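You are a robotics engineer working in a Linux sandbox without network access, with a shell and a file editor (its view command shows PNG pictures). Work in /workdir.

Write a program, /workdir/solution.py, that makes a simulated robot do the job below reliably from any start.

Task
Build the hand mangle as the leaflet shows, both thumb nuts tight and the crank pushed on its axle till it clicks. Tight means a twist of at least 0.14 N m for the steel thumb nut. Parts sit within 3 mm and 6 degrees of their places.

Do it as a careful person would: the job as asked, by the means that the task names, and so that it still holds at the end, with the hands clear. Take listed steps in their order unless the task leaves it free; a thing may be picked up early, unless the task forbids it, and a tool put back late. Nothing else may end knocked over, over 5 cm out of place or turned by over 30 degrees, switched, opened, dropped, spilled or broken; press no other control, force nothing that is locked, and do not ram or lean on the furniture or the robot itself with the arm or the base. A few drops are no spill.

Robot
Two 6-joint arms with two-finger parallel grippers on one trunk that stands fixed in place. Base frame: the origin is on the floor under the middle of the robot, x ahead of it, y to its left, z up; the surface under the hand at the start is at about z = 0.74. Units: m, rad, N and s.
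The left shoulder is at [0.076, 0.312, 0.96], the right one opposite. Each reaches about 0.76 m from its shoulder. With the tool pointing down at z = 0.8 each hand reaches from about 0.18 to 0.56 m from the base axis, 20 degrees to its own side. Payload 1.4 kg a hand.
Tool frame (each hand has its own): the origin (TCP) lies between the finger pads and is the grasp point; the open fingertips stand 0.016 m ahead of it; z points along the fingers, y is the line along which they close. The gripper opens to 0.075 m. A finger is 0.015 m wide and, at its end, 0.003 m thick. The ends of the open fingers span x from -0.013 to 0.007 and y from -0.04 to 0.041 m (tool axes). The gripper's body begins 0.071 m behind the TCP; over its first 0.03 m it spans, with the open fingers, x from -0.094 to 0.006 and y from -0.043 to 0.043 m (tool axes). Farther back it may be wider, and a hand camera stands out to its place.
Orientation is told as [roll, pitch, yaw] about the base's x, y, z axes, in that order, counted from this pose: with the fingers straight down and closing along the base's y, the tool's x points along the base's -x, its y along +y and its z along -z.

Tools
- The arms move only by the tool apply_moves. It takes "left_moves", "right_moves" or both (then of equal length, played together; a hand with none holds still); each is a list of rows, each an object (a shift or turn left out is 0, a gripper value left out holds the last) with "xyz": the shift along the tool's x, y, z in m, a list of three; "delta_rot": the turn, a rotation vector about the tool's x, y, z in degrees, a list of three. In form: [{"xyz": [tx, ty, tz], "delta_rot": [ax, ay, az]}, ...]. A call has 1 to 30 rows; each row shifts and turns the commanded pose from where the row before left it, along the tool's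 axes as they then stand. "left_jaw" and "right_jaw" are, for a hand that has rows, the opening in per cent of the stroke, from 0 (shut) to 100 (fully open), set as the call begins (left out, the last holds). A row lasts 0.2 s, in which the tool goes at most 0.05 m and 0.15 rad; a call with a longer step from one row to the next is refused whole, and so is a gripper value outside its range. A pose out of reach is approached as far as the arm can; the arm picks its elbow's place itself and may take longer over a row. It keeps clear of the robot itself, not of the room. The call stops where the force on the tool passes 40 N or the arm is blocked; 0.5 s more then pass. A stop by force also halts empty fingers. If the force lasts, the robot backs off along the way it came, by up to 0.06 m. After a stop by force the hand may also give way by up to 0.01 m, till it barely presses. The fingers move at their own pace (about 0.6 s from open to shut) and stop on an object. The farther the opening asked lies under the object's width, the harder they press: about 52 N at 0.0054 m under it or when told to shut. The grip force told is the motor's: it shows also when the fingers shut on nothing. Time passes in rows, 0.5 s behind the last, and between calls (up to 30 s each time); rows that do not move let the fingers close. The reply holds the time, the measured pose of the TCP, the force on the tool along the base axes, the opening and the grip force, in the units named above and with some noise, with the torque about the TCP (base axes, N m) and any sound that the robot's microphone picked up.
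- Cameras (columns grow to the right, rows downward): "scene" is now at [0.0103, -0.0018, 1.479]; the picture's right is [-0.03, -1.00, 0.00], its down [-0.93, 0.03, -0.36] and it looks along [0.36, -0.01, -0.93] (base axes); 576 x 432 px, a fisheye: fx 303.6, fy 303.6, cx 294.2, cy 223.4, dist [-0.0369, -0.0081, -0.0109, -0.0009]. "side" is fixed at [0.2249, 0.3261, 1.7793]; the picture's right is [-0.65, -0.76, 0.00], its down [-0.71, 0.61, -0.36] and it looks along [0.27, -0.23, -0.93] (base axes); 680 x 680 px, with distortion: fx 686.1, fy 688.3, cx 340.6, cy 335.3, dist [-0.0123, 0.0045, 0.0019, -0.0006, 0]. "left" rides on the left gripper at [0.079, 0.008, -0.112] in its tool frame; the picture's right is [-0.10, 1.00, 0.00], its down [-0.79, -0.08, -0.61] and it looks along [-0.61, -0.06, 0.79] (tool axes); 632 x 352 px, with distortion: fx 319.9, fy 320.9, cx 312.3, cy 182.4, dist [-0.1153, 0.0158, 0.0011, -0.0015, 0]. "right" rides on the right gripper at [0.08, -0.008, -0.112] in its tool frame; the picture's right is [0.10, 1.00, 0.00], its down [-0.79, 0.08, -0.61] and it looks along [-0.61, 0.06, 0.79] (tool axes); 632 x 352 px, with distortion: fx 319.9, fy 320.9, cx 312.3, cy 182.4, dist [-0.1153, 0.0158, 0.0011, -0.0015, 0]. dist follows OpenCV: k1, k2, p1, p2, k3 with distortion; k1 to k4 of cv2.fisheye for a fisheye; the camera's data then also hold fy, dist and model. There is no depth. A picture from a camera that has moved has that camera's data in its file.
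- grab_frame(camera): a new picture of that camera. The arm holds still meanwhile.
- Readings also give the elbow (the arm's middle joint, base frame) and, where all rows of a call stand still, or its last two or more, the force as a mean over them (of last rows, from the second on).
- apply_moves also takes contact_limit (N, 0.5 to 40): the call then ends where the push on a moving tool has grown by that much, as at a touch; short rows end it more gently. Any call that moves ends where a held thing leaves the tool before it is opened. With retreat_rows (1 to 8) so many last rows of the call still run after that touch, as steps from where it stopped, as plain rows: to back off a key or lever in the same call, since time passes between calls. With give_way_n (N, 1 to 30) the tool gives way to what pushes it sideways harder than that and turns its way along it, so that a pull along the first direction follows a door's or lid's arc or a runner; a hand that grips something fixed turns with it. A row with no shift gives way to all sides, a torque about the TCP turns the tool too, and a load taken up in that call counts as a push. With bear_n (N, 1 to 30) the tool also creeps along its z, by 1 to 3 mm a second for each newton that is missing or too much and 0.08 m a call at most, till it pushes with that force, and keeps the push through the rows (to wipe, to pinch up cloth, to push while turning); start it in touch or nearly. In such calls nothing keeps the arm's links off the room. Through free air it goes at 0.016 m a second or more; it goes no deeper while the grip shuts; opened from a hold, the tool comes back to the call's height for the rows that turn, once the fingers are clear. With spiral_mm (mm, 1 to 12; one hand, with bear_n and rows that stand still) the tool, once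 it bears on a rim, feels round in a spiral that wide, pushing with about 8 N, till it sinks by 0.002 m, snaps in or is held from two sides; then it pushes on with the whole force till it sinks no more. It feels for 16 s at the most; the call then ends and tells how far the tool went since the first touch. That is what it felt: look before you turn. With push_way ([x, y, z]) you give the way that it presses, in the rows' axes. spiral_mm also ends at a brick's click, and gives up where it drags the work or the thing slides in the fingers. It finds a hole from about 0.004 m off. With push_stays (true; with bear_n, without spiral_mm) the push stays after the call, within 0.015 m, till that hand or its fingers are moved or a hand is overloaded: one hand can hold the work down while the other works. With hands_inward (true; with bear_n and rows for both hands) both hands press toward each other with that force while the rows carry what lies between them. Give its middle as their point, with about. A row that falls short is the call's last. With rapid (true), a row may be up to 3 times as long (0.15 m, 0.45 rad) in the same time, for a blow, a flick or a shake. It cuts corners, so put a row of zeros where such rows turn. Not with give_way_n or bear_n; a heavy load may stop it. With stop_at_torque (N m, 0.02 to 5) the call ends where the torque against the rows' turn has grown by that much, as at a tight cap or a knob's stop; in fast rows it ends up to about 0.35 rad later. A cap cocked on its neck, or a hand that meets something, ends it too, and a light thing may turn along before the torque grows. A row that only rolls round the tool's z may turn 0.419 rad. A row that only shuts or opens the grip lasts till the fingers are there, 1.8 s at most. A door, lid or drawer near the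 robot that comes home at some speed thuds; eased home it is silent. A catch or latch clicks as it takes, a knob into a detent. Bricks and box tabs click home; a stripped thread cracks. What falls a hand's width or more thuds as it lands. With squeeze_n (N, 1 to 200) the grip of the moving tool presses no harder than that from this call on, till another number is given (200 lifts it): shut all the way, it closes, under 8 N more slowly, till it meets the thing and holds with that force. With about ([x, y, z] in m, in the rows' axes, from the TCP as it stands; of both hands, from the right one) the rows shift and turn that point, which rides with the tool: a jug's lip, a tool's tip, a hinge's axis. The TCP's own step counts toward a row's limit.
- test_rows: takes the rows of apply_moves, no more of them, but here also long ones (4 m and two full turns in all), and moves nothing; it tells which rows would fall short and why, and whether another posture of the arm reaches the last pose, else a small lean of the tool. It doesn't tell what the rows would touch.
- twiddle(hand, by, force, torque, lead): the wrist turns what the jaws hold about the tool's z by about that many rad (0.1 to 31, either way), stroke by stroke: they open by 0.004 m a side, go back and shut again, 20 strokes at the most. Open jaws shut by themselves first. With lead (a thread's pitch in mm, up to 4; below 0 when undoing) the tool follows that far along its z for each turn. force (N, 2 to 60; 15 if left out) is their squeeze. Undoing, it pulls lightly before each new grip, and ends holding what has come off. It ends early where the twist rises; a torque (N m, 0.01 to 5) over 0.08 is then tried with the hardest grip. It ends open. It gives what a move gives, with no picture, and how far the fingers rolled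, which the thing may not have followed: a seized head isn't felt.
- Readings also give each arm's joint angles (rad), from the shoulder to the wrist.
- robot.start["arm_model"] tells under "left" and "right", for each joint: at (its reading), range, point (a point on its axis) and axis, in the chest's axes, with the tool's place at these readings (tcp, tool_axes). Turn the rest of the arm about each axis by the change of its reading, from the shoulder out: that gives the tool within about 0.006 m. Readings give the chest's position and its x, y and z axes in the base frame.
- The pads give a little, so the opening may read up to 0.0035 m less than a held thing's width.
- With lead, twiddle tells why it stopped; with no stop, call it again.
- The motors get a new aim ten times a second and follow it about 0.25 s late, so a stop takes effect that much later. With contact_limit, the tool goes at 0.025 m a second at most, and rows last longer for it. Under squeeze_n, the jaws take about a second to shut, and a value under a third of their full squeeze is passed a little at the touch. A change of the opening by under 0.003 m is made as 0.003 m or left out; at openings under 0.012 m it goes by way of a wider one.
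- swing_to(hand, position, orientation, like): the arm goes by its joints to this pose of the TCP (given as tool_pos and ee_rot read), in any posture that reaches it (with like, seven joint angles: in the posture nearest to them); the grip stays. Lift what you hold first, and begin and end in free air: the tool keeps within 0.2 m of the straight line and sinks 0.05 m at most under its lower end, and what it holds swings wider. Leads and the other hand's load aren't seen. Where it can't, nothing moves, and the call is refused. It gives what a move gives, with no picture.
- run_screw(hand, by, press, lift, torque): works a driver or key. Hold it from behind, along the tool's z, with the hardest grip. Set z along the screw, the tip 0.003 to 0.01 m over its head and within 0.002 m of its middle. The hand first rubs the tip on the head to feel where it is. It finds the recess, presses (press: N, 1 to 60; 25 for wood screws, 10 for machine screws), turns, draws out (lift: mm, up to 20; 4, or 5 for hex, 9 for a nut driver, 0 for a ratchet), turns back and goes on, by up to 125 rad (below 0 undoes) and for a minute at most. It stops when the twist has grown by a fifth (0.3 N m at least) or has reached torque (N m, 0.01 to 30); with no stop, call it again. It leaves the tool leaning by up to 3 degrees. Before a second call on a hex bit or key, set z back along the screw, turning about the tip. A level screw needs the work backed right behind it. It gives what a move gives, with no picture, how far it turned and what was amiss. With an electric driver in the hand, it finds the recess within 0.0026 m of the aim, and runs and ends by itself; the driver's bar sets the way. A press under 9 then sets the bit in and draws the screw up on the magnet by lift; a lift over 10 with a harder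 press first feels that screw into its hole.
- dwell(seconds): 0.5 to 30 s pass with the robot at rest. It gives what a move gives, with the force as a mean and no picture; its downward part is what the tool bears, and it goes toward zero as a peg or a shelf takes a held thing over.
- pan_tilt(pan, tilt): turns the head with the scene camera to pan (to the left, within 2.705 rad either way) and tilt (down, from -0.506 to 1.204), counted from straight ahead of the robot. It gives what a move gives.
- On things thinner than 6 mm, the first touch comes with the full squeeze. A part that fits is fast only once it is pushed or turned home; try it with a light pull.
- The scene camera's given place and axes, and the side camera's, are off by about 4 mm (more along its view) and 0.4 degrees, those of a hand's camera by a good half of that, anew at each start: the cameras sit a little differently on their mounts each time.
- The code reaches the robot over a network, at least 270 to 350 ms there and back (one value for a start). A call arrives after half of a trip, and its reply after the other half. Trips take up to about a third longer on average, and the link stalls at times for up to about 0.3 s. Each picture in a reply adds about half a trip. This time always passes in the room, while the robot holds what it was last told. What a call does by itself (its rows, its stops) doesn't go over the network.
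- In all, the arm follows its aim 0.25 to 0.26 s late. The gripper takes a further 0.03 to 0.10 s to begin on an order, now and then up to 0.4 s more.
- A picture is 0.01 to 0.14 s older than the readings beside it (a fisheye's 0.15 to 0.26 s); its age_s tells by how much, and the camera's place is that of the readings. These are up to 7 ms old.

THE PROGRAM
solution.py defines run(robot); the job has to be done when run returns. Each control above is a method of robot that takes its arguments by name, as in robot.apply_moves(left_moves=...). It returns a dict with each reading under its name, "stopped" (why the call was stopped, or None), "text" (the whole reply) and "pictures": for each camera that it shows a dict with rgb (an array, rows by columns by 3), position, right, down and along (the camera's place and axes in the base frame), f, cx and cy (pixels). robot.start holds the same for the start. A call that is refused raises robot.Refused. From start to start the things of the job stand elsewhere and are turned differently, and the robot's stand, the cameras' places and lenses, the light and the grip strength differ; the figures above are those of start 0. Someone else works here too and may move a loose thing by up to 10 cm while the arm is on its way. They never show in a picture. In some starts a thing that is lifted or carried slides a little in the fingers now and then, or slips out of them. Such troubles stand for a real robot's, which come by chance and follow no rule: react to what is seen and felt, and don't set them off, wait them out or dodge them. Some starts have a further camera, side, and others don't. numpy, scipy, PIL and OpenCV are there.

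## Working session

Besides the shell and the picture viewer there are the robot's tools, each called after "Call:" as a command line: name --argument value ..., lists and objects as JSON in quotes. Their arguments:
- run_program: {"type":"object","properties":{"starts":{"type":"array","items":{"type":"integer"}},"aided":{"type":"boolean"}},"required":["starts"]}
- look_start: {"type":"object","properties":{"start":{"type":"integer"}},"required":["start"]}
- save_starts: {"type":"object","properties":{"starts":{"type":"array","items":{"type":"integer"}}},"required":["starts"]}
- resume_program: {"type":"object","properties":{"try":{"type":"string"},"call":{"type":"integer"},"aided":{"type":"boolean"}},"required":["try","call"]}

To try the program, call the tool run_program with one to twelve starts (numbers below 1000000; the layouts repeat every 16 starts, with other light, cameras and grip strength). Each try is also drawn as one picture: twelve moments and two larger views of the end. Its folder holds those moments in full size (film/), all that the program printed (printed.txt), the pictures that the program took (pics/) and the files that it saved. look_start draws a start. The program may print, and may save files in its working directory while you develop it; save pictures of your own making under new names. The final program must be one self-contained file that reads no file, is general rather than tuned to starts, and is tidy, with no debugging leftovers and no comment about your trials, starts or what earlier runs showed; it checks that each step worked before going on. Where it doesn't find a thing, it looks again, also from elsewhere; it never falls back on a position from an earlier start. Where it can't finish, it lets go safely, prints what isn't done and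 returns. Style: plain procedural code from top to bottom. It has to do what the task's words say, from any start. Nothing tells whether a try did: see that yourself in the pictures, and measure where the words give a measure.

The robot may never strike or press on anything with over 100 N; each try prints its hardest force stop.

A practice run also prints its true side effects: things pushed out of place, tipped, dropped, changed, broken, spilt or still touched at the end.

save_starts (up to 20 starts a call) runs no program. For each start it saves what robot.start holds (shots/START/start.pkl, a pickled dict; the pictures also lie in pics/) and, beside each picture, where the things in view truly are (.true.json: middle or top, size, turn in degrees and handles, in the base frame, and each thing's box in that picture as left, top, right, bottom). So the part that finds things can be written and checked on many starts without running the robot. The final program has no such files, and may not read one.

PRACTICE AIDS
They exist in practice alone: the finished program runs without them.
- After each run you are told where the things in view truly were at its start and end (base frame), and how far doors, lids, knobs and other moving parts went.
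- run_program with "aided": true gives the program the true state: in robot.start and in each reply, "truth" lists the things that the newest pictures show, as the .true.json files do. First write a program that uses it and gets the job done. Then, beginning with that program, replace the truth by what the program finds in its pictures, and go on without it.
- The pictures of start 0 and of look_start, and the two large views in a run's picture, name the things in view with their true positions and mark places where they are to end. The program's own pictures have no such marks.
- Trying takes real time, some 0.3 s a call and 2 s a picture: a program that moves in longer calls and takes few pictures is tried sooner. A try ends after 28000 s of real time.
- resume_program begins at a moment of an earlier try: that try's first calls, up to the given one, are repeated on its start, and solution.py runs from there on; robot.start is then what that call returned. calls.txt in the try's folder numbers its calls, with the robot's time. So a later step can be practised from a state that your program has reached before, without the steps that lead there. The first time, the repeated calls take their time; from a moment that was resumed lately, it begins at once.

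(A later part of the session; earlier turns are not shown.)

```bash
cd /workdir; cat dev/harness.py dev/x_second.py; cat dev/t_lag.py; cat dev/t_k.py; cat dev/s.sh; cat dev/logs.py
```

```text
# ================= dev harness (never in the final program)
import pickle, copy, time as _time, os, json, traceback
np.set_printoptions(precision=1, suppress=True, linewidth=200)
TimeUp = type('TimeUp', (Exception,), {})
DEV = dict(began=_time.time(), minutes=85, calls=0, time=0, log=None, truth=None)


def _state():
    return dict(world=world, things=things, arms=arms)


def record(kind, **data):
    if DEV['log'] is None:
        DEV['log'] = open('log.pkl', 'wb')
    pickle.dump(dict(kind=kind, call=DEV['calls'], time=DEV['time'], **data), DEV['log'])
    DEV['log'].flush()


class Spy:
    def __init__(self, robot):
        self.robot, self.start, self.Refused = robot, robot.start, robot.Refused
        record('start', reply=robot.start)

    def __getattr__(self, name):
        def call(**k):
            if _time.time() - DEV['began'] > DEV['minutes'] * 60:
                say('OUT OF TIME')
                raise TimeUp()
            r = getattr(self.robot, name)(**k)
            DEV['calls'] += 1
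            DEV['time'] = r.get('time', DEV['time'])
            if name == 'grab_frame':
                DEV['truth'] = r.get('truth')
                for t in DEV['truth'] or []:
                    if t['name'] == 'pressure bar' and abs(t['centre'][2] - .766) < .0015 and 'bar' in things and not things['bar']['hand'] and not DEV.get('bar_moved'):
                        DEV['board'] = shift(t['centre']) @ turn(EZ, ((t['yaw'] + 180) % 180 - 90) * DEG) @ at(190, 10, -15)
            DEV['bar_moved'] = DEV.get('bar_moved') or 'bar' in things and things['bar']['hand']
            if name == 'grab_frame':
                record('picture', reply=r, state=_state(), camera=k['camera'])
            else:
                record('move', name=name, reply=r, aims={h: a['aim'] for h, a in arms.items()},
                       options={a: b for a, b in k.items() if not a.endswith('_moves')},
                       rows={a: b for a, b in k.items() if a.endswith('_moves')})
            if r.get('heard'):
                say('HEARD', r['heard'])
            DEV['reply'] = r if name != 'grab_frame' else DEV.get('reply')
            if 'stop_at_torque' in k:
                DEV['twist'] = r
            if name == 'apply_moves' and 'out of reach' in r['text']:
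                say('SHORT', [l for l in r['text'].split('\n') if 'out of reach' in l][0][:150])
            if r.get('stopped'):
                say('STOPPED', name, r['stopped'])
            return r
        return call


def say(*a):
    print(f"[{DEV['calls']} {DEV['time']:.0f}s]", *a, file=open("say.txt", "a"))


TRUE_NAMES = dict(pan='drip pan', frame='side frame', lower_bearing='lower bearing', upper_bearing='upper bearing', buffer='rubber buffer',
                  lower_roller='lower roller', upper_roller='upper roller', bar='pressure bar', apron='feed apron', nut='steel thumb nut', crank='mangle crank')


def true_of(name):
    """the nearest true thing of that kind, in the board's frame"""
    T = DEV['truth'] or []
    if 'board' not in DEV or name not in things:
        return None
    c = [(move(inv(DEV['board']), np.array(t['centre'])), t) for t in T if t['name'] == TRUE_NAMES.get(KINDS[name])]
    if not c:
        return None
    p, t = min(c, key=lambda o: np.linalg.norm(o[0] - middle(name)))
    return f"true {p * 1e3} yaw {t['yaw']} tilt {t['tilt']} est-true {(middle(name) - p) * 1e3}"


def _watch(name, after):
    inner = globals()[name]

    def outer(*a, **k):
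        try:
            r = inner(*a, **k)
        except Stopped as e:
            if not getattr(e, 'said', False):
                say('Stopped in', name, e)
                e.said = True
            raise
        try:
            after(r, *a, **k)
        except Exception as e:
            say('watch failed', name, repr(e))
        return r
    globals()[name] = outer


def _lateral(name, step, plan):
    T = seating(name, step, plan)
    m = miss(plan['hand'], T, leading_points(name, T))
    return m.mean(0) * 1e3, round(np.linalg.norm(np.cross(m, way_in(KINDS[name])), axis=1).max() * 1e3, 1)


def _lean(T):
    return round(np.degrees(np.arccos(-T[2, 2])))


_watch('find', lambda r, robot, name: say('find', name, r, r and middle(name) * 1e3, true_of(name)))
_watch('direct_plan', lambda p, name, step, later=None: say('PLAN', step, name, p['hand'], 'score %.2f' % p['score'], 'w %.0f' % (p['width'] * 1e3), 'drop', p['drop'], 'lean', _lean(own_pose(name) @ p['take']), _lean(p['goal'])))
_watch('staging_plan', lambda p, name, step, later=None: say('STAGE', name, middle(name) * 1e3, 'up', own_pose(name)[2, :3], p and (p['hand'], float(round(p['score'], 1)), p['rest'][:3, 3] * 1e3, p['rest'][2, :3], _lean(own_pose(name) @ p['take']), _lean(p['goal']))))
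_watch('come_to', lambda r, robot, hand, name, plan: r or say(' come_to failed', name, name in things and middle(name) * 1e3))
_watch('pick', lambda r, robot, name, plan: say(' pick', r, 'o %.1f' % (arms[plan['hand']]['opening'] * 1e3)))
_watch('lay_down', lambda r, robot, name, plan: say(' laid', name in things and middle(name) * 1e3, true_of(name)))
_watch('retrace', lambda r, pics, name, sigma, least=.15, rating=0: r[1] > least and say(' retrace', name, np.array(r) * 10))
_watch('vantage', lambda r, hand, name, *a: say(' vantage', hand, '%.1f' % r[0]))
_watch('check_grip', lambda r, robot, name, eyes: r or say(' grip looks wrong', true_of(name)))
_watch('line_up', lambda r, robot, name, step, plan, nudge: say(' lined', nudge * 1e3, *_lateral(name, step, plan), [round(float(p['matches'].get(name, (0, 0))[0]), 2) for p in album[-2:]], true_of(name)))
_watch('sink', lambda r, robot, name, step, plan, end: say(' sink %.1f' % (r * 1e3), *_lateral(name, step, plan)))
_watch('release', lambda r, robot, name, step, plan: say(' RELEASE', name, r, r and round(displacement(name) * 1e3, 1), true_of(name)))
_watch('drag_board', lambda r, robot, goal, tol: say('DRAG', r, board_error(goal) * 1e3, untwist(inv(stand())) * 1e3, DEV.get('board', np.eye(4))[:3, 3] * 1e3))
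_watch('haul', lambda r, robot, grips, step, forces: say(' haul', np.array(list(forces.values())), *[miss(h, grips[h], PINCH_AT * EZ) * 1e3 for h in SIDE], untwist(inv(stand()))[[0, 1, 5]] * 1e3, [_lean(tool(h)) for h in SIDE]))
_watch('sits', lambda r, robot, name, eyes, sigma: r or say(' does not sit', name, round(displacement(name) * 1e3, 1), middle(name) * 1e3, true_of(name)))
_watch('make_room', lambda r, robot, side: say(' room', side, true_of('upper_roller')))
_watch('poke', lambda T, robot, hand, point, way, force: say(' poke', hand, miss(hand, T, TIP) * 1e3, T[:3, 2] * 10))
_watch('play_together', lambda r, robot, paths: 'crank' in built_in() and not DEV.get('homing') and say(' push', *[np.r_[move(tool(h), TIP) * 1e3, r[h + '_contact_force']] for h in SIDE]))
_watch('press_crank', lambda r, robot: say('PRESS', r))
_watch('wind', lambda r, robot, hand, centre, sense: say(' wind', sense, 'roll %.2f' % arms[hand]['q'][5], (middle(held(hand)) - centre) * 1e3))
_watch('tighten', lambda r, robot, name: say('TIGHTEN', name, r, true_of(name), true_of('bar')))
_watch('stroke', lambda r, robot, hand, name, fine: say(' stroke', int(fine), '%.2f' % r[0], r[1], 'tq', np.array(DEV['twist'][hand + '_torque']) * 100, 'F', np.array(DEV['twist'][hand + '_contact_force']), 'o %.1f' % (DEV['twist'][hand + '_opening'] * 1e3), 'h %.1f' % (nut_height(name) * 1e3), true_of(name)))
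_watch('slide_in', lambda r, robot, name, step, plan: say(' slid in %.1f' % (gap_left(name, step, plan) * 1e3), *_lateral(name, step, plan)))
_watch('putting_plan', lambda p, name: say(' putting', name, p['rest'][:3, 3] * 1e3, p['rest'][2, :3]))
_watch('check_below', lambda r, robot, step: say(' checked below', step, len(built_in())))
_watch('try_step', lambda *a: None)
_watch('gather', lambda *a: None)
_watch('free_hands', lambda *a: say('freed'))


RESUME = None


def mark(what, **data):
    import resource
    say('MARK', what, data.get('step', ''), 'real %.0f cpu %.0f MB %.0f' % (_time.time() - DEV['began'], _time.process_time(), resource.getrusage(0).ru_maxrss / 1024))
    record('mark', state=_state(), what=what, dev={k: DEV[k] for k in ('board', 'bar_moved') if k in DEV}, **data)


def resume():
    for k, v in RESUME['state'].items():
        globals()[k].clear()
        globals()[k].update(v)
    DEV.update(RESUME['dev'], calls=RESUME['call'])
    return RESUME


_drag_board, _run, _next_job, _persist = drag_board, run, next_job, persist


def drag_board(robot, goal, tolerance):
    DEV['homing'] = goal is not WORK
    mark('drag' if goal is WORK else 'home', step=0 if goal is WORK else 99)
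    r = _drag_board(robot, goal, tolerance)
    robot.grab_frame(camera='scene')
    return r


def next_job():
    job = _next_job()
    mark('step', step=job and (job[2:] or ('press',))[0])
    return job


def persist(robot, attempts, action, *arguments):
    def told(*a):
        try:
            return action(*a)
        except (LookupError, ValueError):
            say('TROUBLE', traceback.format_exc()[-700:])
            raise
        except robot.Refused as e:
            say('REFUSED', str(e)[:300])
            raise
    return _persist(robot, attempts, told, *arguments)


_prepare = prepare


def prepare(robot):
    if RESUME:
        R = resume()
        return None if R['what'] != 'drag' or persist(robot, 3, drag_board, WORK, .006) else 'drag'
    return _prepare(robot)


def run(robot):
    try:
        _run(Spy(robot))
        mark('end')
    except TimeUp:
        print('time up', len(built_in()))
    except Exception:
        say(traceback.format_exc())
        print('crash', traceback.format_exc()[-200:])
        if DEV.get('mock'):
            raise
import logs,sol,pickle,sys
from sol import *
out=[]
for s in (16,17,18,21,22,24,30,19,27):
    L=logs.read(17,s);prev={}
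    for r in L:
        if r['kind']=='picture': st=r['state']
        if r['kind']=='move' and r['name']=='apply_moves' and len(r['rows'])==1:
            h=list(r['rows'])[0][:-6];R=r['reply'];rows=r['rows'][h+'_moves']
            if R['stopped'] or len(rows)<8 or 'stop_at_torque' in r['options']: continue
            T=forward(h,r['aims'][h]);qs=[r['aims'][h]]
            for row in rows[::-1][:8]:
                T=T@inv(twist(np.r_[row['xyz'],np.radians(row['delta_rot'])]));qs.append(inverse(h,T)[0])
            qs=np.array(qs);q=inverse(h,read_tool(R,h))[0]
            d=qs[0]-qs[4];mono=(np.diff(qs[:6],axis=0)*d<=1e-6).all(0)
            out.append(np.r_[s,h=='left',r['call'],r['time'],q,q-r['aims'][h],d*mono,R[h+'_opening'],R[h+'_gripper_force'],R[h+'_contact_force']])
    del L
np.save('/tmp/lag.npy',np.array(out))
"""list the calls of a run: t_k.py run start first last"""
import sys,numpy as np,sol,logs
np.set_printoptions(precision=1,suppress=True,linewidth=200)
L=logs.read(sys.argv[1],sys.argv[2]);a,b=int(sys.argv[3]),int(sys.argv[4])
for r in L:
    if r['kind']=='picture': logs.restore(r['state'])
    if not a<=r['call']<=b: continue
    if r['kind']=='move':
        R=r['reply'];hs=[k[:-6] for k in r['rows']] or [r['options'].get('hand','left')]
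        s=f"{r['call']:3d} {r['time']:6.1f} {r['name'][:5]} "
        for h in hs:
            q=sol.inverse(h,sol.read_tool(R,h))[0]
            if sol.arms: sol.arms[h]['q']=q;sol.arms[h]['aim']=r['aims'][h];p=sol.tool(h)[:3,3]*1e3
            else: p=0
            s+=f"{h[0]} n{len(r['rows'].get(h+'_moves',[]))} p{p} lag{((q-r['aims'][h])*1e3).round().astype(int)} F{np.array(R[h+'_contact_force'])} o{R[h+'_opening']*1e3:.1f} g{R[h+'_gripper_force']:.0f} "
        print(s,{k:(round(v,1) if isinstance(v,float) else v) for k,v in r['options'].items() if k not in('like','position','orientation')} or '',R['stopped'] or '')
    elif r['kind']=='picture': print(f"{r['call']:3d} {r['time']:6.1f} PIC",r['camera'])
#!/bin/bash
# s.sh run start [from-call]
grep -v -E "haul|vantage|MARK|retrace|\] find .* True" /workdir/runs/$1_start$2/say.txt | awk -v a=${3:-0} '{n=substr($1,2)+0; if (n>=a) print}' | sed -E 's/np\.float64//g; s/array//g; s/ +/ /g; s/\[ /[/g; s/ \]/]/g' | sed -E "s/ \(the readings.*|; the commanded.*//; s/est-true/e/; s/lined \[0. 0. 0.\]/lined/" | uniq -f2 | cut -c1-200
import pickle,glob,numpy as np,copy
import sol
def read(run,start):
    out=[]
    with open(glob.glob(f'/workdir/runs/{int(run):03d}_start{start}*/log.pkl')[0],'rb') as f:
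        while True:
            try: out.append(pickle.load(f))
            except (EOFError,pickle.UnpicklingError): return out
def restore(state):
    for k,v in copy.deepcopy(state).items():
        d=getattr(sol,k);d.clear();d.update(v)
class Tape:
    """hands recorded pictures to take_picture"""
    def __init__(s,rec=None): s.rec=rec
    def grab_frame(s,camera): return s.rec['reply']
    def pan_tilt(s,**k): return s.last
    def dwell(s,**k): return s.last
def replay(L):
    """re-runs the belief over a survey log; yields each hand picture before it is digested"""
    sol.begin(L[0]['reply']);tape=Tape()
    for rec in L[1:]:
        if rec['kind']=='move':
            sol.note(rec['reply']);tape.last=rec['reply']
            for h,a in rec['aims'].items(): sol.arms[h]['aim']=a
        elif rec['kind']=='picture':
            tape.rec=rec
            if rec['camera']=='scene': sol.find_board(tape)
            else: yield sol.take_picture(tape,rec['camera'])
NAMES={'drip pan':'pan','side frame':'frame','lower bearing':'lower_bearing','upper bearing':'upper_bearing','rubber buffer':'buffer','lower roller':'lower_roller','upper roller':'upper_roller','pressure bar':'bar','feed apron':'apron','steel thumb nut':'nut','mangle crank':'crank'}
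def layout(s):
    """true middles on the board at the start: (kind, middle, yaw, tilt), and the board origin"""
    import json
    out=[]
    for f in glob.glob(f'/workdir/shots/{s%16}/pics/*.true.json'):
        for t in json.load(open(f))['things']:
            if t['name'] in NAMES and not any(o['centre']==t['centre'] for o in out): out.append(t)
    o=np.array([t['centre'] for t in out if t['name']=='pressure bar'][0])+[.19,.01,-.015]
    return [(NAMES[t['name']],np.array(t['centre'])-o,t['yaw'],t['tilt']) for t in out],o
```

```bash
cd /workdir; cat src/d_seeing.py
```

```text
# ---------------------------------------------------------------- fitting shapes to a picture's edges

FINGER_NAMES = ('finger_1', 'finger_2')


def project(pic, P):
    """Points in the camera's frame to pixels."""
    z = np.maximum(P[..., 2], 1e-3)
    x, y, d = P[..., 0] / z, P[..., 1] / z, pic['dist']
    r2 = x * x + y * y
    if pic['model'] == 'fisheye':
        r = np.sqrt(r2) + 1e-9
        t = np.arctan(r)
        s = t * np.polyval([d[3], d[2], d[1], d[0], 1], t * t) / r
        u, v = x * s, y * s
    else:
        r2 = np.minimum(r2, 2.5)
        s = 1 + r2 * (d[0] + r2 * (d[1] + r2 * d[4]))
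        u, v = x * s + 2 * d[2] * x * y + d[3] * (r2 + 2 * x * x), y * s + d[2] * (r2 + 2 * y * y) + 2 * d[3] * x * y
    return np.stack([pic['f'] * u + pic['cx'], pic['fy'] * v + pic['cy']], -1)


def in_picture(pic, P, border=3):
    uv, size = project(pic, P), np.array(pic['rgb'].shape[1::-1])
    return (P[..., 2] > .02) & ((uv > border) & (uv < size - 1 - border)).all(-1)


def sample(image, uv):
    flat = uv.reshape(-1, 2).astype(np.float32)
    padded = np.vstack([flat, np.zeros((1000 - len(flat) % 1000, 2), np.float32)]).reshape(-1, 1000, 2)
    values = cv2.remap(image, padded, None, cv2.INTER_LINEAR, borderMode=cv2.BORDER_REPLICATE)
    return values.reshape(padded.size // 2, -1)[:len(flat)].reshape(*uv.shape[:-1], *image.shape[2:])


def camera(pic, X=None):
    X, hand = world['X'] if X is None else X, pic['hand']
    if 'view' in pic:
        return pic['view']
    if hand:
        return tool(hand, X=X) @ arms[hand]['eye'] @ twist(X[..., SLOT[hand, 'eye']])
    return stand(X) @ pic['read'] @ twist(X[..., SLOT['head']])


def camera_on(pic, carrier, X):
    """The camera's pose on the board (carrier None) or in a hand's tool."""
    if carrier is None:
        return camera(pic, X)
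    if carrier == pic['hand']:
        return arms[carrier]['eye'] @ twist(X[..., SLOT[carrier, 'eye']])
    return inv(tool(carrier, X=X)) @ camera(pic, X)


def carrier_of(pic, name):
    return pic['hand'] if name in FINGER_NAMES else things[name]['hand'] if name in things else None


def bodies(pic, X=None):
    """All that a picture may show: name -> (shape, pose in the camera's frame)."""
    X, hand = world['X'] if X is None else X, pic['hand']
    seen = {carrier: inv(camera_on(pic, carrier, X)) for carrier in {None, hand, *(thing['hand'] for thing in things.values())}}
    out = {'board': (SHAPES['board'], seen[None])}
    if hand:
        out['palm'] = (PALM, seen[hand])
        out.update({name: (FINGERS[s], seen[hand] @ shift(EY * s * pic['opening'] / 2)) for name, s in zip(FINGER_NAMES, BOTH)})
    out.update({('arm', k): (body, seen[None] @ T) for k, (body, T) in enumerate(pic['other_arm'])})
    out.update({name: (shape_of(name), seen[None] @ T) for name, T in lost().items()})
    out.update({name: (shape_of(name), seen[thing['hand']] @ own_pose(name, X)) for name, thing in things.items()})
    return out


def hidden(P, posed):
    """Which points (camera's frame) lie behind one of the posed shapes."""
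    distance = np.linalg.norm(P, axis=1)
    rays, out = P / distance[:, None], np.zeros(len(P), bool)
    for body, M in posed:
        for c in body['pieces']:
            mid = move(M, c['mid'])
            near = np.flatnonzero(~out & (mid @ mid - (rays @ mid) ** 2 < c['radius'] ** 2))
            if len(near):
                normals = c['planes'][:, :3] @ M[:3, :3].T
                slope = rays[near] @ normals.T
                t = (normals @ M[:3, 3] - c['planes'][:, 3] - 8e-5) / np.where(np.abs(slope) < 1e-9, 1e-9, slope)
                enter, leave = np.where(slope < 0, t, 0).max(1), np.where(slope >= 0, t, 9).min(1)
                out[near[enter < np.minimum(leave, distance[near])]] = True
    return out


def facing_edges(body, eye):
    """The edge points that face an eye (shape's frame)."""
    E = body['edges']
    ray = unit(eye - E[:, :3])
    a, b = (ray * E[:, 6:9]).sum(1), (ray * E[:, 9:12]).sum(1)
    low, high = np.minimum(a, b), np.maximum(a, b)
    return np.flatnonzero(np.choose(E[:, 13].astype(int), [(high > 0) & ((low < 0) | (low > .08)), low > 0, a > .2, a * b < 0]))


def edge_weight(E, eye):
    """An outline counts for more than an edge between two faces in view."""
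    ray = eye - E[:, :3]
    return E[:, 12] * np.where(np.minimum((ray * E[:, 6:9]).sum(1), (ray * E[:, 9:12]).sum(1)) > 0, .5, 1)


def lit(upward):
    """Glossy steel stands out where it faces up; elsewhere it mirrors what it lies on."""
    return np.clip(.15 + 2 * upward, .15, 1)


def visible_edges(pic, posed, names):
    found = {}
    for name in names:
        body, M = posed[name]
        i = facing_edges(body, inv(M)[:3, 3])
        C = move(M, body['edges'][i, :3])
        inside = in_picture(pic, C)
        found[name] = i[inside], C[inside]
    covered = hidden(np.vstack([C for i, C in found.values()]), posed.values())
    parts = np.split(covered, np.cumsum([len(i) for i, C in found.values()]))
    return {name: i[~part] for (name, (i, C)), part in zip(found.items(), parts) if (~part).sum() > 5}


def edge_geometry(pic, body, M, i):
    """For edge points: pixel, normal in the picture, how a twist of the shape moves them along it, and weight."""
    E = body['edges'][i]
    C = move(M, E[:, :3])
    uv = project(pic, C)
    D = np.stack([project(pic, C + 1e-5 * M[:3, k]) - uv for k in range(3)], 2) / 1e-5
    tangent = np.einsum('nij,nj->ni', D, E[:, 3:6])
    normal = unit(tangent)[:, ::-1] * [1, -1]
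    g = np.einsum('ni,nij->nj', normal, D)
    weight = edge_weight(E, inv(M)[:3, 3]) * np.minimum(np.linalg.norm(tangent, axis=1) * E[:, 14] / 3, 1)
    weight *= lit(unit(E[:, 6:9] + E[:, 9:12]) @ (pic['up'] @ M[:3, :3]) + 2 * (1 - E[:, 15]))
    return uv, normal, np.c_[g, np.cross(E[:, :3], g)], weight


def find_edges(pic, uv, normal, reach):
    """The offset along the normal to the likeliest edge within reach pixels, and how sure it is."""
    s = np.arange(-reach - 1.5, reach + 1.6, .5)
    across = np.array([-1.2, 0, 1.2])[:, None] * (normal[:, ::-1] * [1, -1])[:, None, None]
    line = sample(np.float32(pic['rgb']), uv[:, None, None] + s[:, None, None] * normal[:, None, None] + across).mean(2)
    step = np.linalg.norm(line[:, 3:] - line[:, :-3], axis=2)
    contrast = step / np.sqrt((line[:, 3:] + line[:, :-3]).mean(2) / 2 + 20)
    s = (s[3:] + s[:-3]) / 2
    peak = (step[:, 1:-1] >= step[:, :-2]) & (step[:, 1:-1] > step[:, 2:])
    score = peak * np.sqrt(contrast[:, 1:-1]) * np.exp(-(s[1:-1] / reach) ** 2)
    rows, k = np.arange(len(uv)), score.argmax(1) + 1
    sure = np.clip((contrast[rows, k] - .35) / 1.5, 0, 1) * peak.any(1)
    # an edge's true place shows in the light itself, not in the picture's gamma-coded values
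    light = (line + 8) ** 2
    step = np.linalg.norm(light[:, 3:] - light[:, :-3], axis=2)
    near = (k[:, None] + [-1, 0, 1]).clip(1, len(s) - 2)
    k = near[rows, step[rows[:, None], near].argmax(1)]
    a, b, c = step[rows, k - 1], step[rows, k], step[rows, k + 1]
    return s[k] + (.25 * (a - c) / np.minimum(a - 2 * b + c, -1e-6)).clip(-.5, .5), sure


def edge_terms(pic, body, M, i, reach):
    uv, normal, J, weight = edge_geometry(pic, body, M, i)
    # edges that run a rarer way say more about whether the shape is there
    common = (normal @ ((normal.T * weight) @ normal) * normal).sum(1) / (weight.sum() + 1e-9)
    return (J, *find_edges(pic, uv, normal, reach), weight, weight / (common + .15))


def edge_evidence(terms, x, reach):
    """Robust normal equations of edge terms at the twist x, and the share of the edges that is matched."""
    J, offset, sure, weight, share = terms
    miss = offset - J @ x
    w = sure * weight / (1 + (miss * 4 / reach) ** 2) ** 2 / (reach / 2) ** 2
    return J.T @ (J * w[:, None]), J.T @ (w * offset), share @ ((sure > .12) * np.exp(-(miss / .8) ** 2)) / (share.sum() + 1e-9)


def insight(pic, name):
    """How much a picture can tell about a thing's twist."""
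    posed = bodies(pic)
    seen = visible_edges(pic, posed, [name])
    if not seen:
        return np.zeros((6, 6))
    uv, normal, J, weight = edge_geometry(pic, *posed[name], seen[name])
    return J.T @ (J * weight[:, None])


def camera_slopes(pic, carrier, X):
    """How the camera's twist on a carrier depends on the state."""
    keys = ['stand', 'head'] + [(hand, term) for hand in {pic['hand'], carrier} - {None} for term in ARM_TERMS]
    used, slopes = np.concatenate([SLOT[key] for key in keys]), np.zeros((6, len(X)))
    slopes[:, used] = untwist(inv(camera_on(pic, carrier, X)) @ camera_on(pic, carrier, X + np.eye(len(X))[used] * 1e-6)).T / 1e-6
    return slopes


def fit_all(pic, X, names, reaches):
    """One iterated update of the filter, begun at X. Returns state, information and (match, amount) per thing."""
    prior = np.linalg.inv(world['P'])
    slopes = {carrier: camera_slopes(pic, carrier, X) for carrier in {carrier_of(pic, name) for name in names}}
    H, matches = prior, {}
    for k, reach in enumerate(reaches):
        posed, blocks = bodies(pic, X), {}
        if k % 2 == 0:
            seen = visible_edges(pic, posed, names)
        for name, i in seen.items():
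            body, M = posed[name]
            A = -adjoint(inv(M)) @ slopes[carrier_of(pic, name)]
            if name in things:
                A[:, SLOT[name]] += np.eye(6)
            # no shape is exact, so no picture pins it down better than this
            slack = .3 if name in FINGER_NAMES else .15
            blocks[name] = edge_terms(pic, body, M, i, reach), A, np.diag(spread(slack, slack / body['radius']) ** 2)
        dx = np.zeros(len(X))
        for _ in range(3):
            H, g = prior.copy(), prior @ (world['X'] - X)
            for name, (terms, A, noise) in blocks.items():
                h, b, match = edge_evidence(terms, A @ dx, reach)
                soften = np.linalg.inv(np.eye(6) + h @ noise)
                H += A.T @ soften @ h @ A
                g += A.T @ soften @ b
                matches[name] = match, terms[3].sum()
            dx = np.linalg.solve(H, g)
        X = X + dx
    return X, H, matches


def edge_maps(pic):
    """For eight directions: how clearly each pixel is on an edge that runs that way (up to 127)."""
    if 'maps' not in pic:
        smooth = cv2.GaussianBlur(np.float32(pic['rgb']), (0, 0), .8)
        gx, gy = cv2.Sobel(smooth, -1, 1, 0) / 5.3, cv2.Sobel(smooth, -1, 0, 1) / 5.3
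        xx, xy, yy = (gx * gx).sum(2), (gx * gy).sum(2), (gy * gy).sum(2)
        strength = np.clip((np.sqrt((xx + yy) / (smooth.mean(2) + 20)) - .3) / 1.2, 0, 1)
        angle = .5 * np.arctan2(2 * xy, xx - yy)
        pic['maps'] = np.stack([np.uint8(127 * strength * np.cos(angle - k * np.pi / 8) ** 8 + .5) for k in range(8)])
    return pic['maps']


def widened(pic, size):
    """The edge maps made size pixels lenient, with clutter counting against them and an empty border."""
    if ('wide', size) not in pic:
        wide = np.stack([cv2.GaussianBlur(cv2.dilate(m, np.ones((size, size))), (0, 0), size * .3) for m in edge_maps(pic)])
        pic['wide', size] = np.pad(np.int8(wide) - np.int8(.7 * wide.mean(0) + .5), ((0, 0), (1, 1), (1, 1)))
    return pic['wide', size]


def support(maps, bins, uv, weights=None):
    """The mean of the maps at the pixels, between -1 and 1."""
    u, v = np.moveaxis((uv + 1.5).astype(np.int32), -1, 0)
    return np.average(maps[bins, v.clip(0, maps.shape[1] - 1), u.clip(0, maps.shape[2] - 1)], -1, weights) / 127


def direction_bins(normal):
    return np.round(np.arctan2(normal[..., 1], normal[..., 0]) / np.pi * 8).astype(int) % 8


def peaks(score, places, apart, count):
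    """The indices of the best scores whose places lie apart."""
    score, best = score.astype(float), []
    while len(best) < count and score.max() > -np.inf:
        best.append(score.argmax())
        score[(np.abs(places - places[best[-1]]) <= apart).all(1)] = -np.inf
    return best


def likely_views(pic, names, doubt, count):
    """Twists of the camera, drawn from its doubt and bred toward those under which the shapes' edges are found."""
    posed = bodies(pic)
    seen = visible_edges(pic, posed, names)
    if not seen:
        return np.zeros((1, 6))
    rows = []
    for name, i in seen.items():
        body, M = posed[name]
        uv, normal, J, weight = edge_geometry(pic, body, M, i)
        rows.append(np.c_[move(M, body['edges'][i, :3]), J @ adjoint(inv(M)), direction_bins(normal), weight])
    rows = np.vstack(rows)
    rows = rows[np.searchsorted(np.cumsum(rows[:, 10]), np.linspace(0, rows[:, 10].sum(), 252)[1:-1])]
    C, J, bins = rows[:, :3], rows[:, 3:9], rows[:, 9].astype(int)
    rng, firmness = np.random.default_rng(0), np.linalg.inv(doubt)
    trials = rng.normal(size=(count, 6)) @ np.linalg.cholesky(doubt).T * 1.2
    for width in (11, 9, 7, 5, 5, 3):
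        maps = widened(pic, width)
        score = np.concatenate([support(maps, bins, project(pic, move(batch, C)))
                                for batch in np.array_split(inv(twist(trials)), len(trials) // 300 + 1)])
        score -= .002 * (trials @ firmness * trials).sum(1)
        best = trials[peaks(score, trials @ np.linalg.cholesky(J.T @ J / len(J) + 1e-3 * firmness), width / 5, 25)]
        step = np.linalg.cholesky(np.linalg.inv(J.T @ J / len(J) / (width / 4) ** 2 + 2 * firmness))
        trials = np.vstack([best, np.repeat(best, 40, 0) + rng.normal(size=(40 * len(best), 6)) @ step.T])
    return best[:4]


def agreement(matches, names, caution=10):
    """How well, and on how many edges, the named shapes agree with a picture."""
    rows = [matches[name] for name in names if name in matches]
    amount = sum(n for m, n in rows)
    return sum(m * n for m, n in rows) / (amount + caution + 1e-9), amount


def update(pic, names, guides, search=0):
    """Fits the filter to a picture. With search, it first tries so many views for the shapes named as guides.
    Returns the state, its covariance, the matches and the guides' agreement."""
    starts, reaches, P = [world['X']], (5, 4, 3, 2, 1.5, 1.5), world['P']
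    if search:
        A = camera_slopes(pic, carrier_of(pic, guides[0]), world['X'])
        doubt = A @ P @ A.T + np.diag(spread(.1, .1) ** 2)
        starts = world['X'] + likely_views(pic, guides, doubt, search) @ np.linalg.solve(doubt, A @ P)
    X, H, matches = max((fit_all(pic, X, names, reaches) for X in starts), key=lambda fit: agreement(fit[2], guides))
    wrong = [name for name, (match, amount) in matches.items() if match < .25 and name in things and name != 'base']
    if wrong:
        X, H, rest = fit_all(pic, X, [name for name in names if name not in wrong], (2, 1.5))
        matches.update(rest)
    P = np.linalg.inv(H)
    return X, (P + P.T) / 2, matches, agreement(matches, [name for name in guides if name not in wrong])


def take_picture(robot, name):
    hand = name if name in SIDE else None
    pic = dict(robot.grab_frame(camera=name)['pictures'][name], hand=hand, other_arm=[], matches={})
    pic.update(read=read_camera(pic), up=read_camera(pic)[2, :3])
    if hand:
        pic.update(opening=arms[hand]['opening'], other_arm=arm_bodies(OTHER[hand]))
    for hand, arm in arms.items():
        # an arm's unexplained error fades into a new one as the arm moves
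        kept, i = np.exp(-np.linalg.norm(arm['q'] - arm['seen_at']) / .6 - .02), SLOT[hand, 'drift']
        world['X'][i] *= kept
        world['P'][i] *= kept
        world['P'][:, i] *= kept
        loosen((hand, 'drift'), np.array(ARM_TERMS['drift'][1]) * 1e-3 * np.sqrt(1 - kept ** 2))
        arm['seen_at'] = arm['q']
    loosen('stand', np.array([.1, .1, 0, 0, 0, .3]) * 1e-3)
    jolt(.1)
    for thing in things.keys() - {'base'}:
        loosen(thing, spread(.1, 1))
    return pic


def digest(pic, search=0):
    """Learns from a picture, searching more widely if it does not show what was expected."""
    hand = pic['hand']
    pic.pop('view', None)
    if hand and not arms[hand]['sighted']:
        X, P, matches, (match, amount) = update(pic, FINGER_NAMES, FINGER_NAMES, 1500)
        if match > .5:
            world.update(X=X, P=P)
            arms[hand]['sighted'] = True
    names = ['board'] + [name for name in bodies(pic) if name in things]
    guides = ['board'] + [name for name in names[1:] if not things[name]['hand']]
    A = camera_slopes(pic, None, world['X'])
    unsure = np.diag(A @ world['P'] @ A.T)[3:].max() > .008 ** 2
    X, P, matches, (match, amount) = update(pic, names, guides, search or 4000 * unsure)
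    if match < .5 and amount > 80 and hand:
        calm = world['P'].copy()
        loosen('stand', np.array([12, 12, 0, 0, 0, 25]) * 1e-3)
        loosen((hand, 'zero'), spread(8, 15))
        wider = update(pic, names, guides, 4000)
        if wider[3][0] > match + .1:
            X, P, matches, (match, amount) = wider
        world['P'] = calm
    pic.update(matches=matches, match=match, sound=match > .35 or amount <= 80)
    if pic['sound']:
        world.update(X=X, P=P)
    pic['view'] = camera(pic)
    return pic
```

```bash
cd /workdir; ./mk dev/harness.py dev/x_second.py >/dev/null; cd dev; PYTHONPATH=. python t_k.py 17 24 205 285 | grep -v PIC | cut -c1-190
```

```text
Traceback (most recent call last):
  File "/workdir/dev/t_k.py", line 2, in <module>
    import sys,numpy as np,sol,logs
  File "/workdir/dev/sol.py", line 14, in <module>
    import cv2
ModuleNotFoundError: No module named 'cv2'
```

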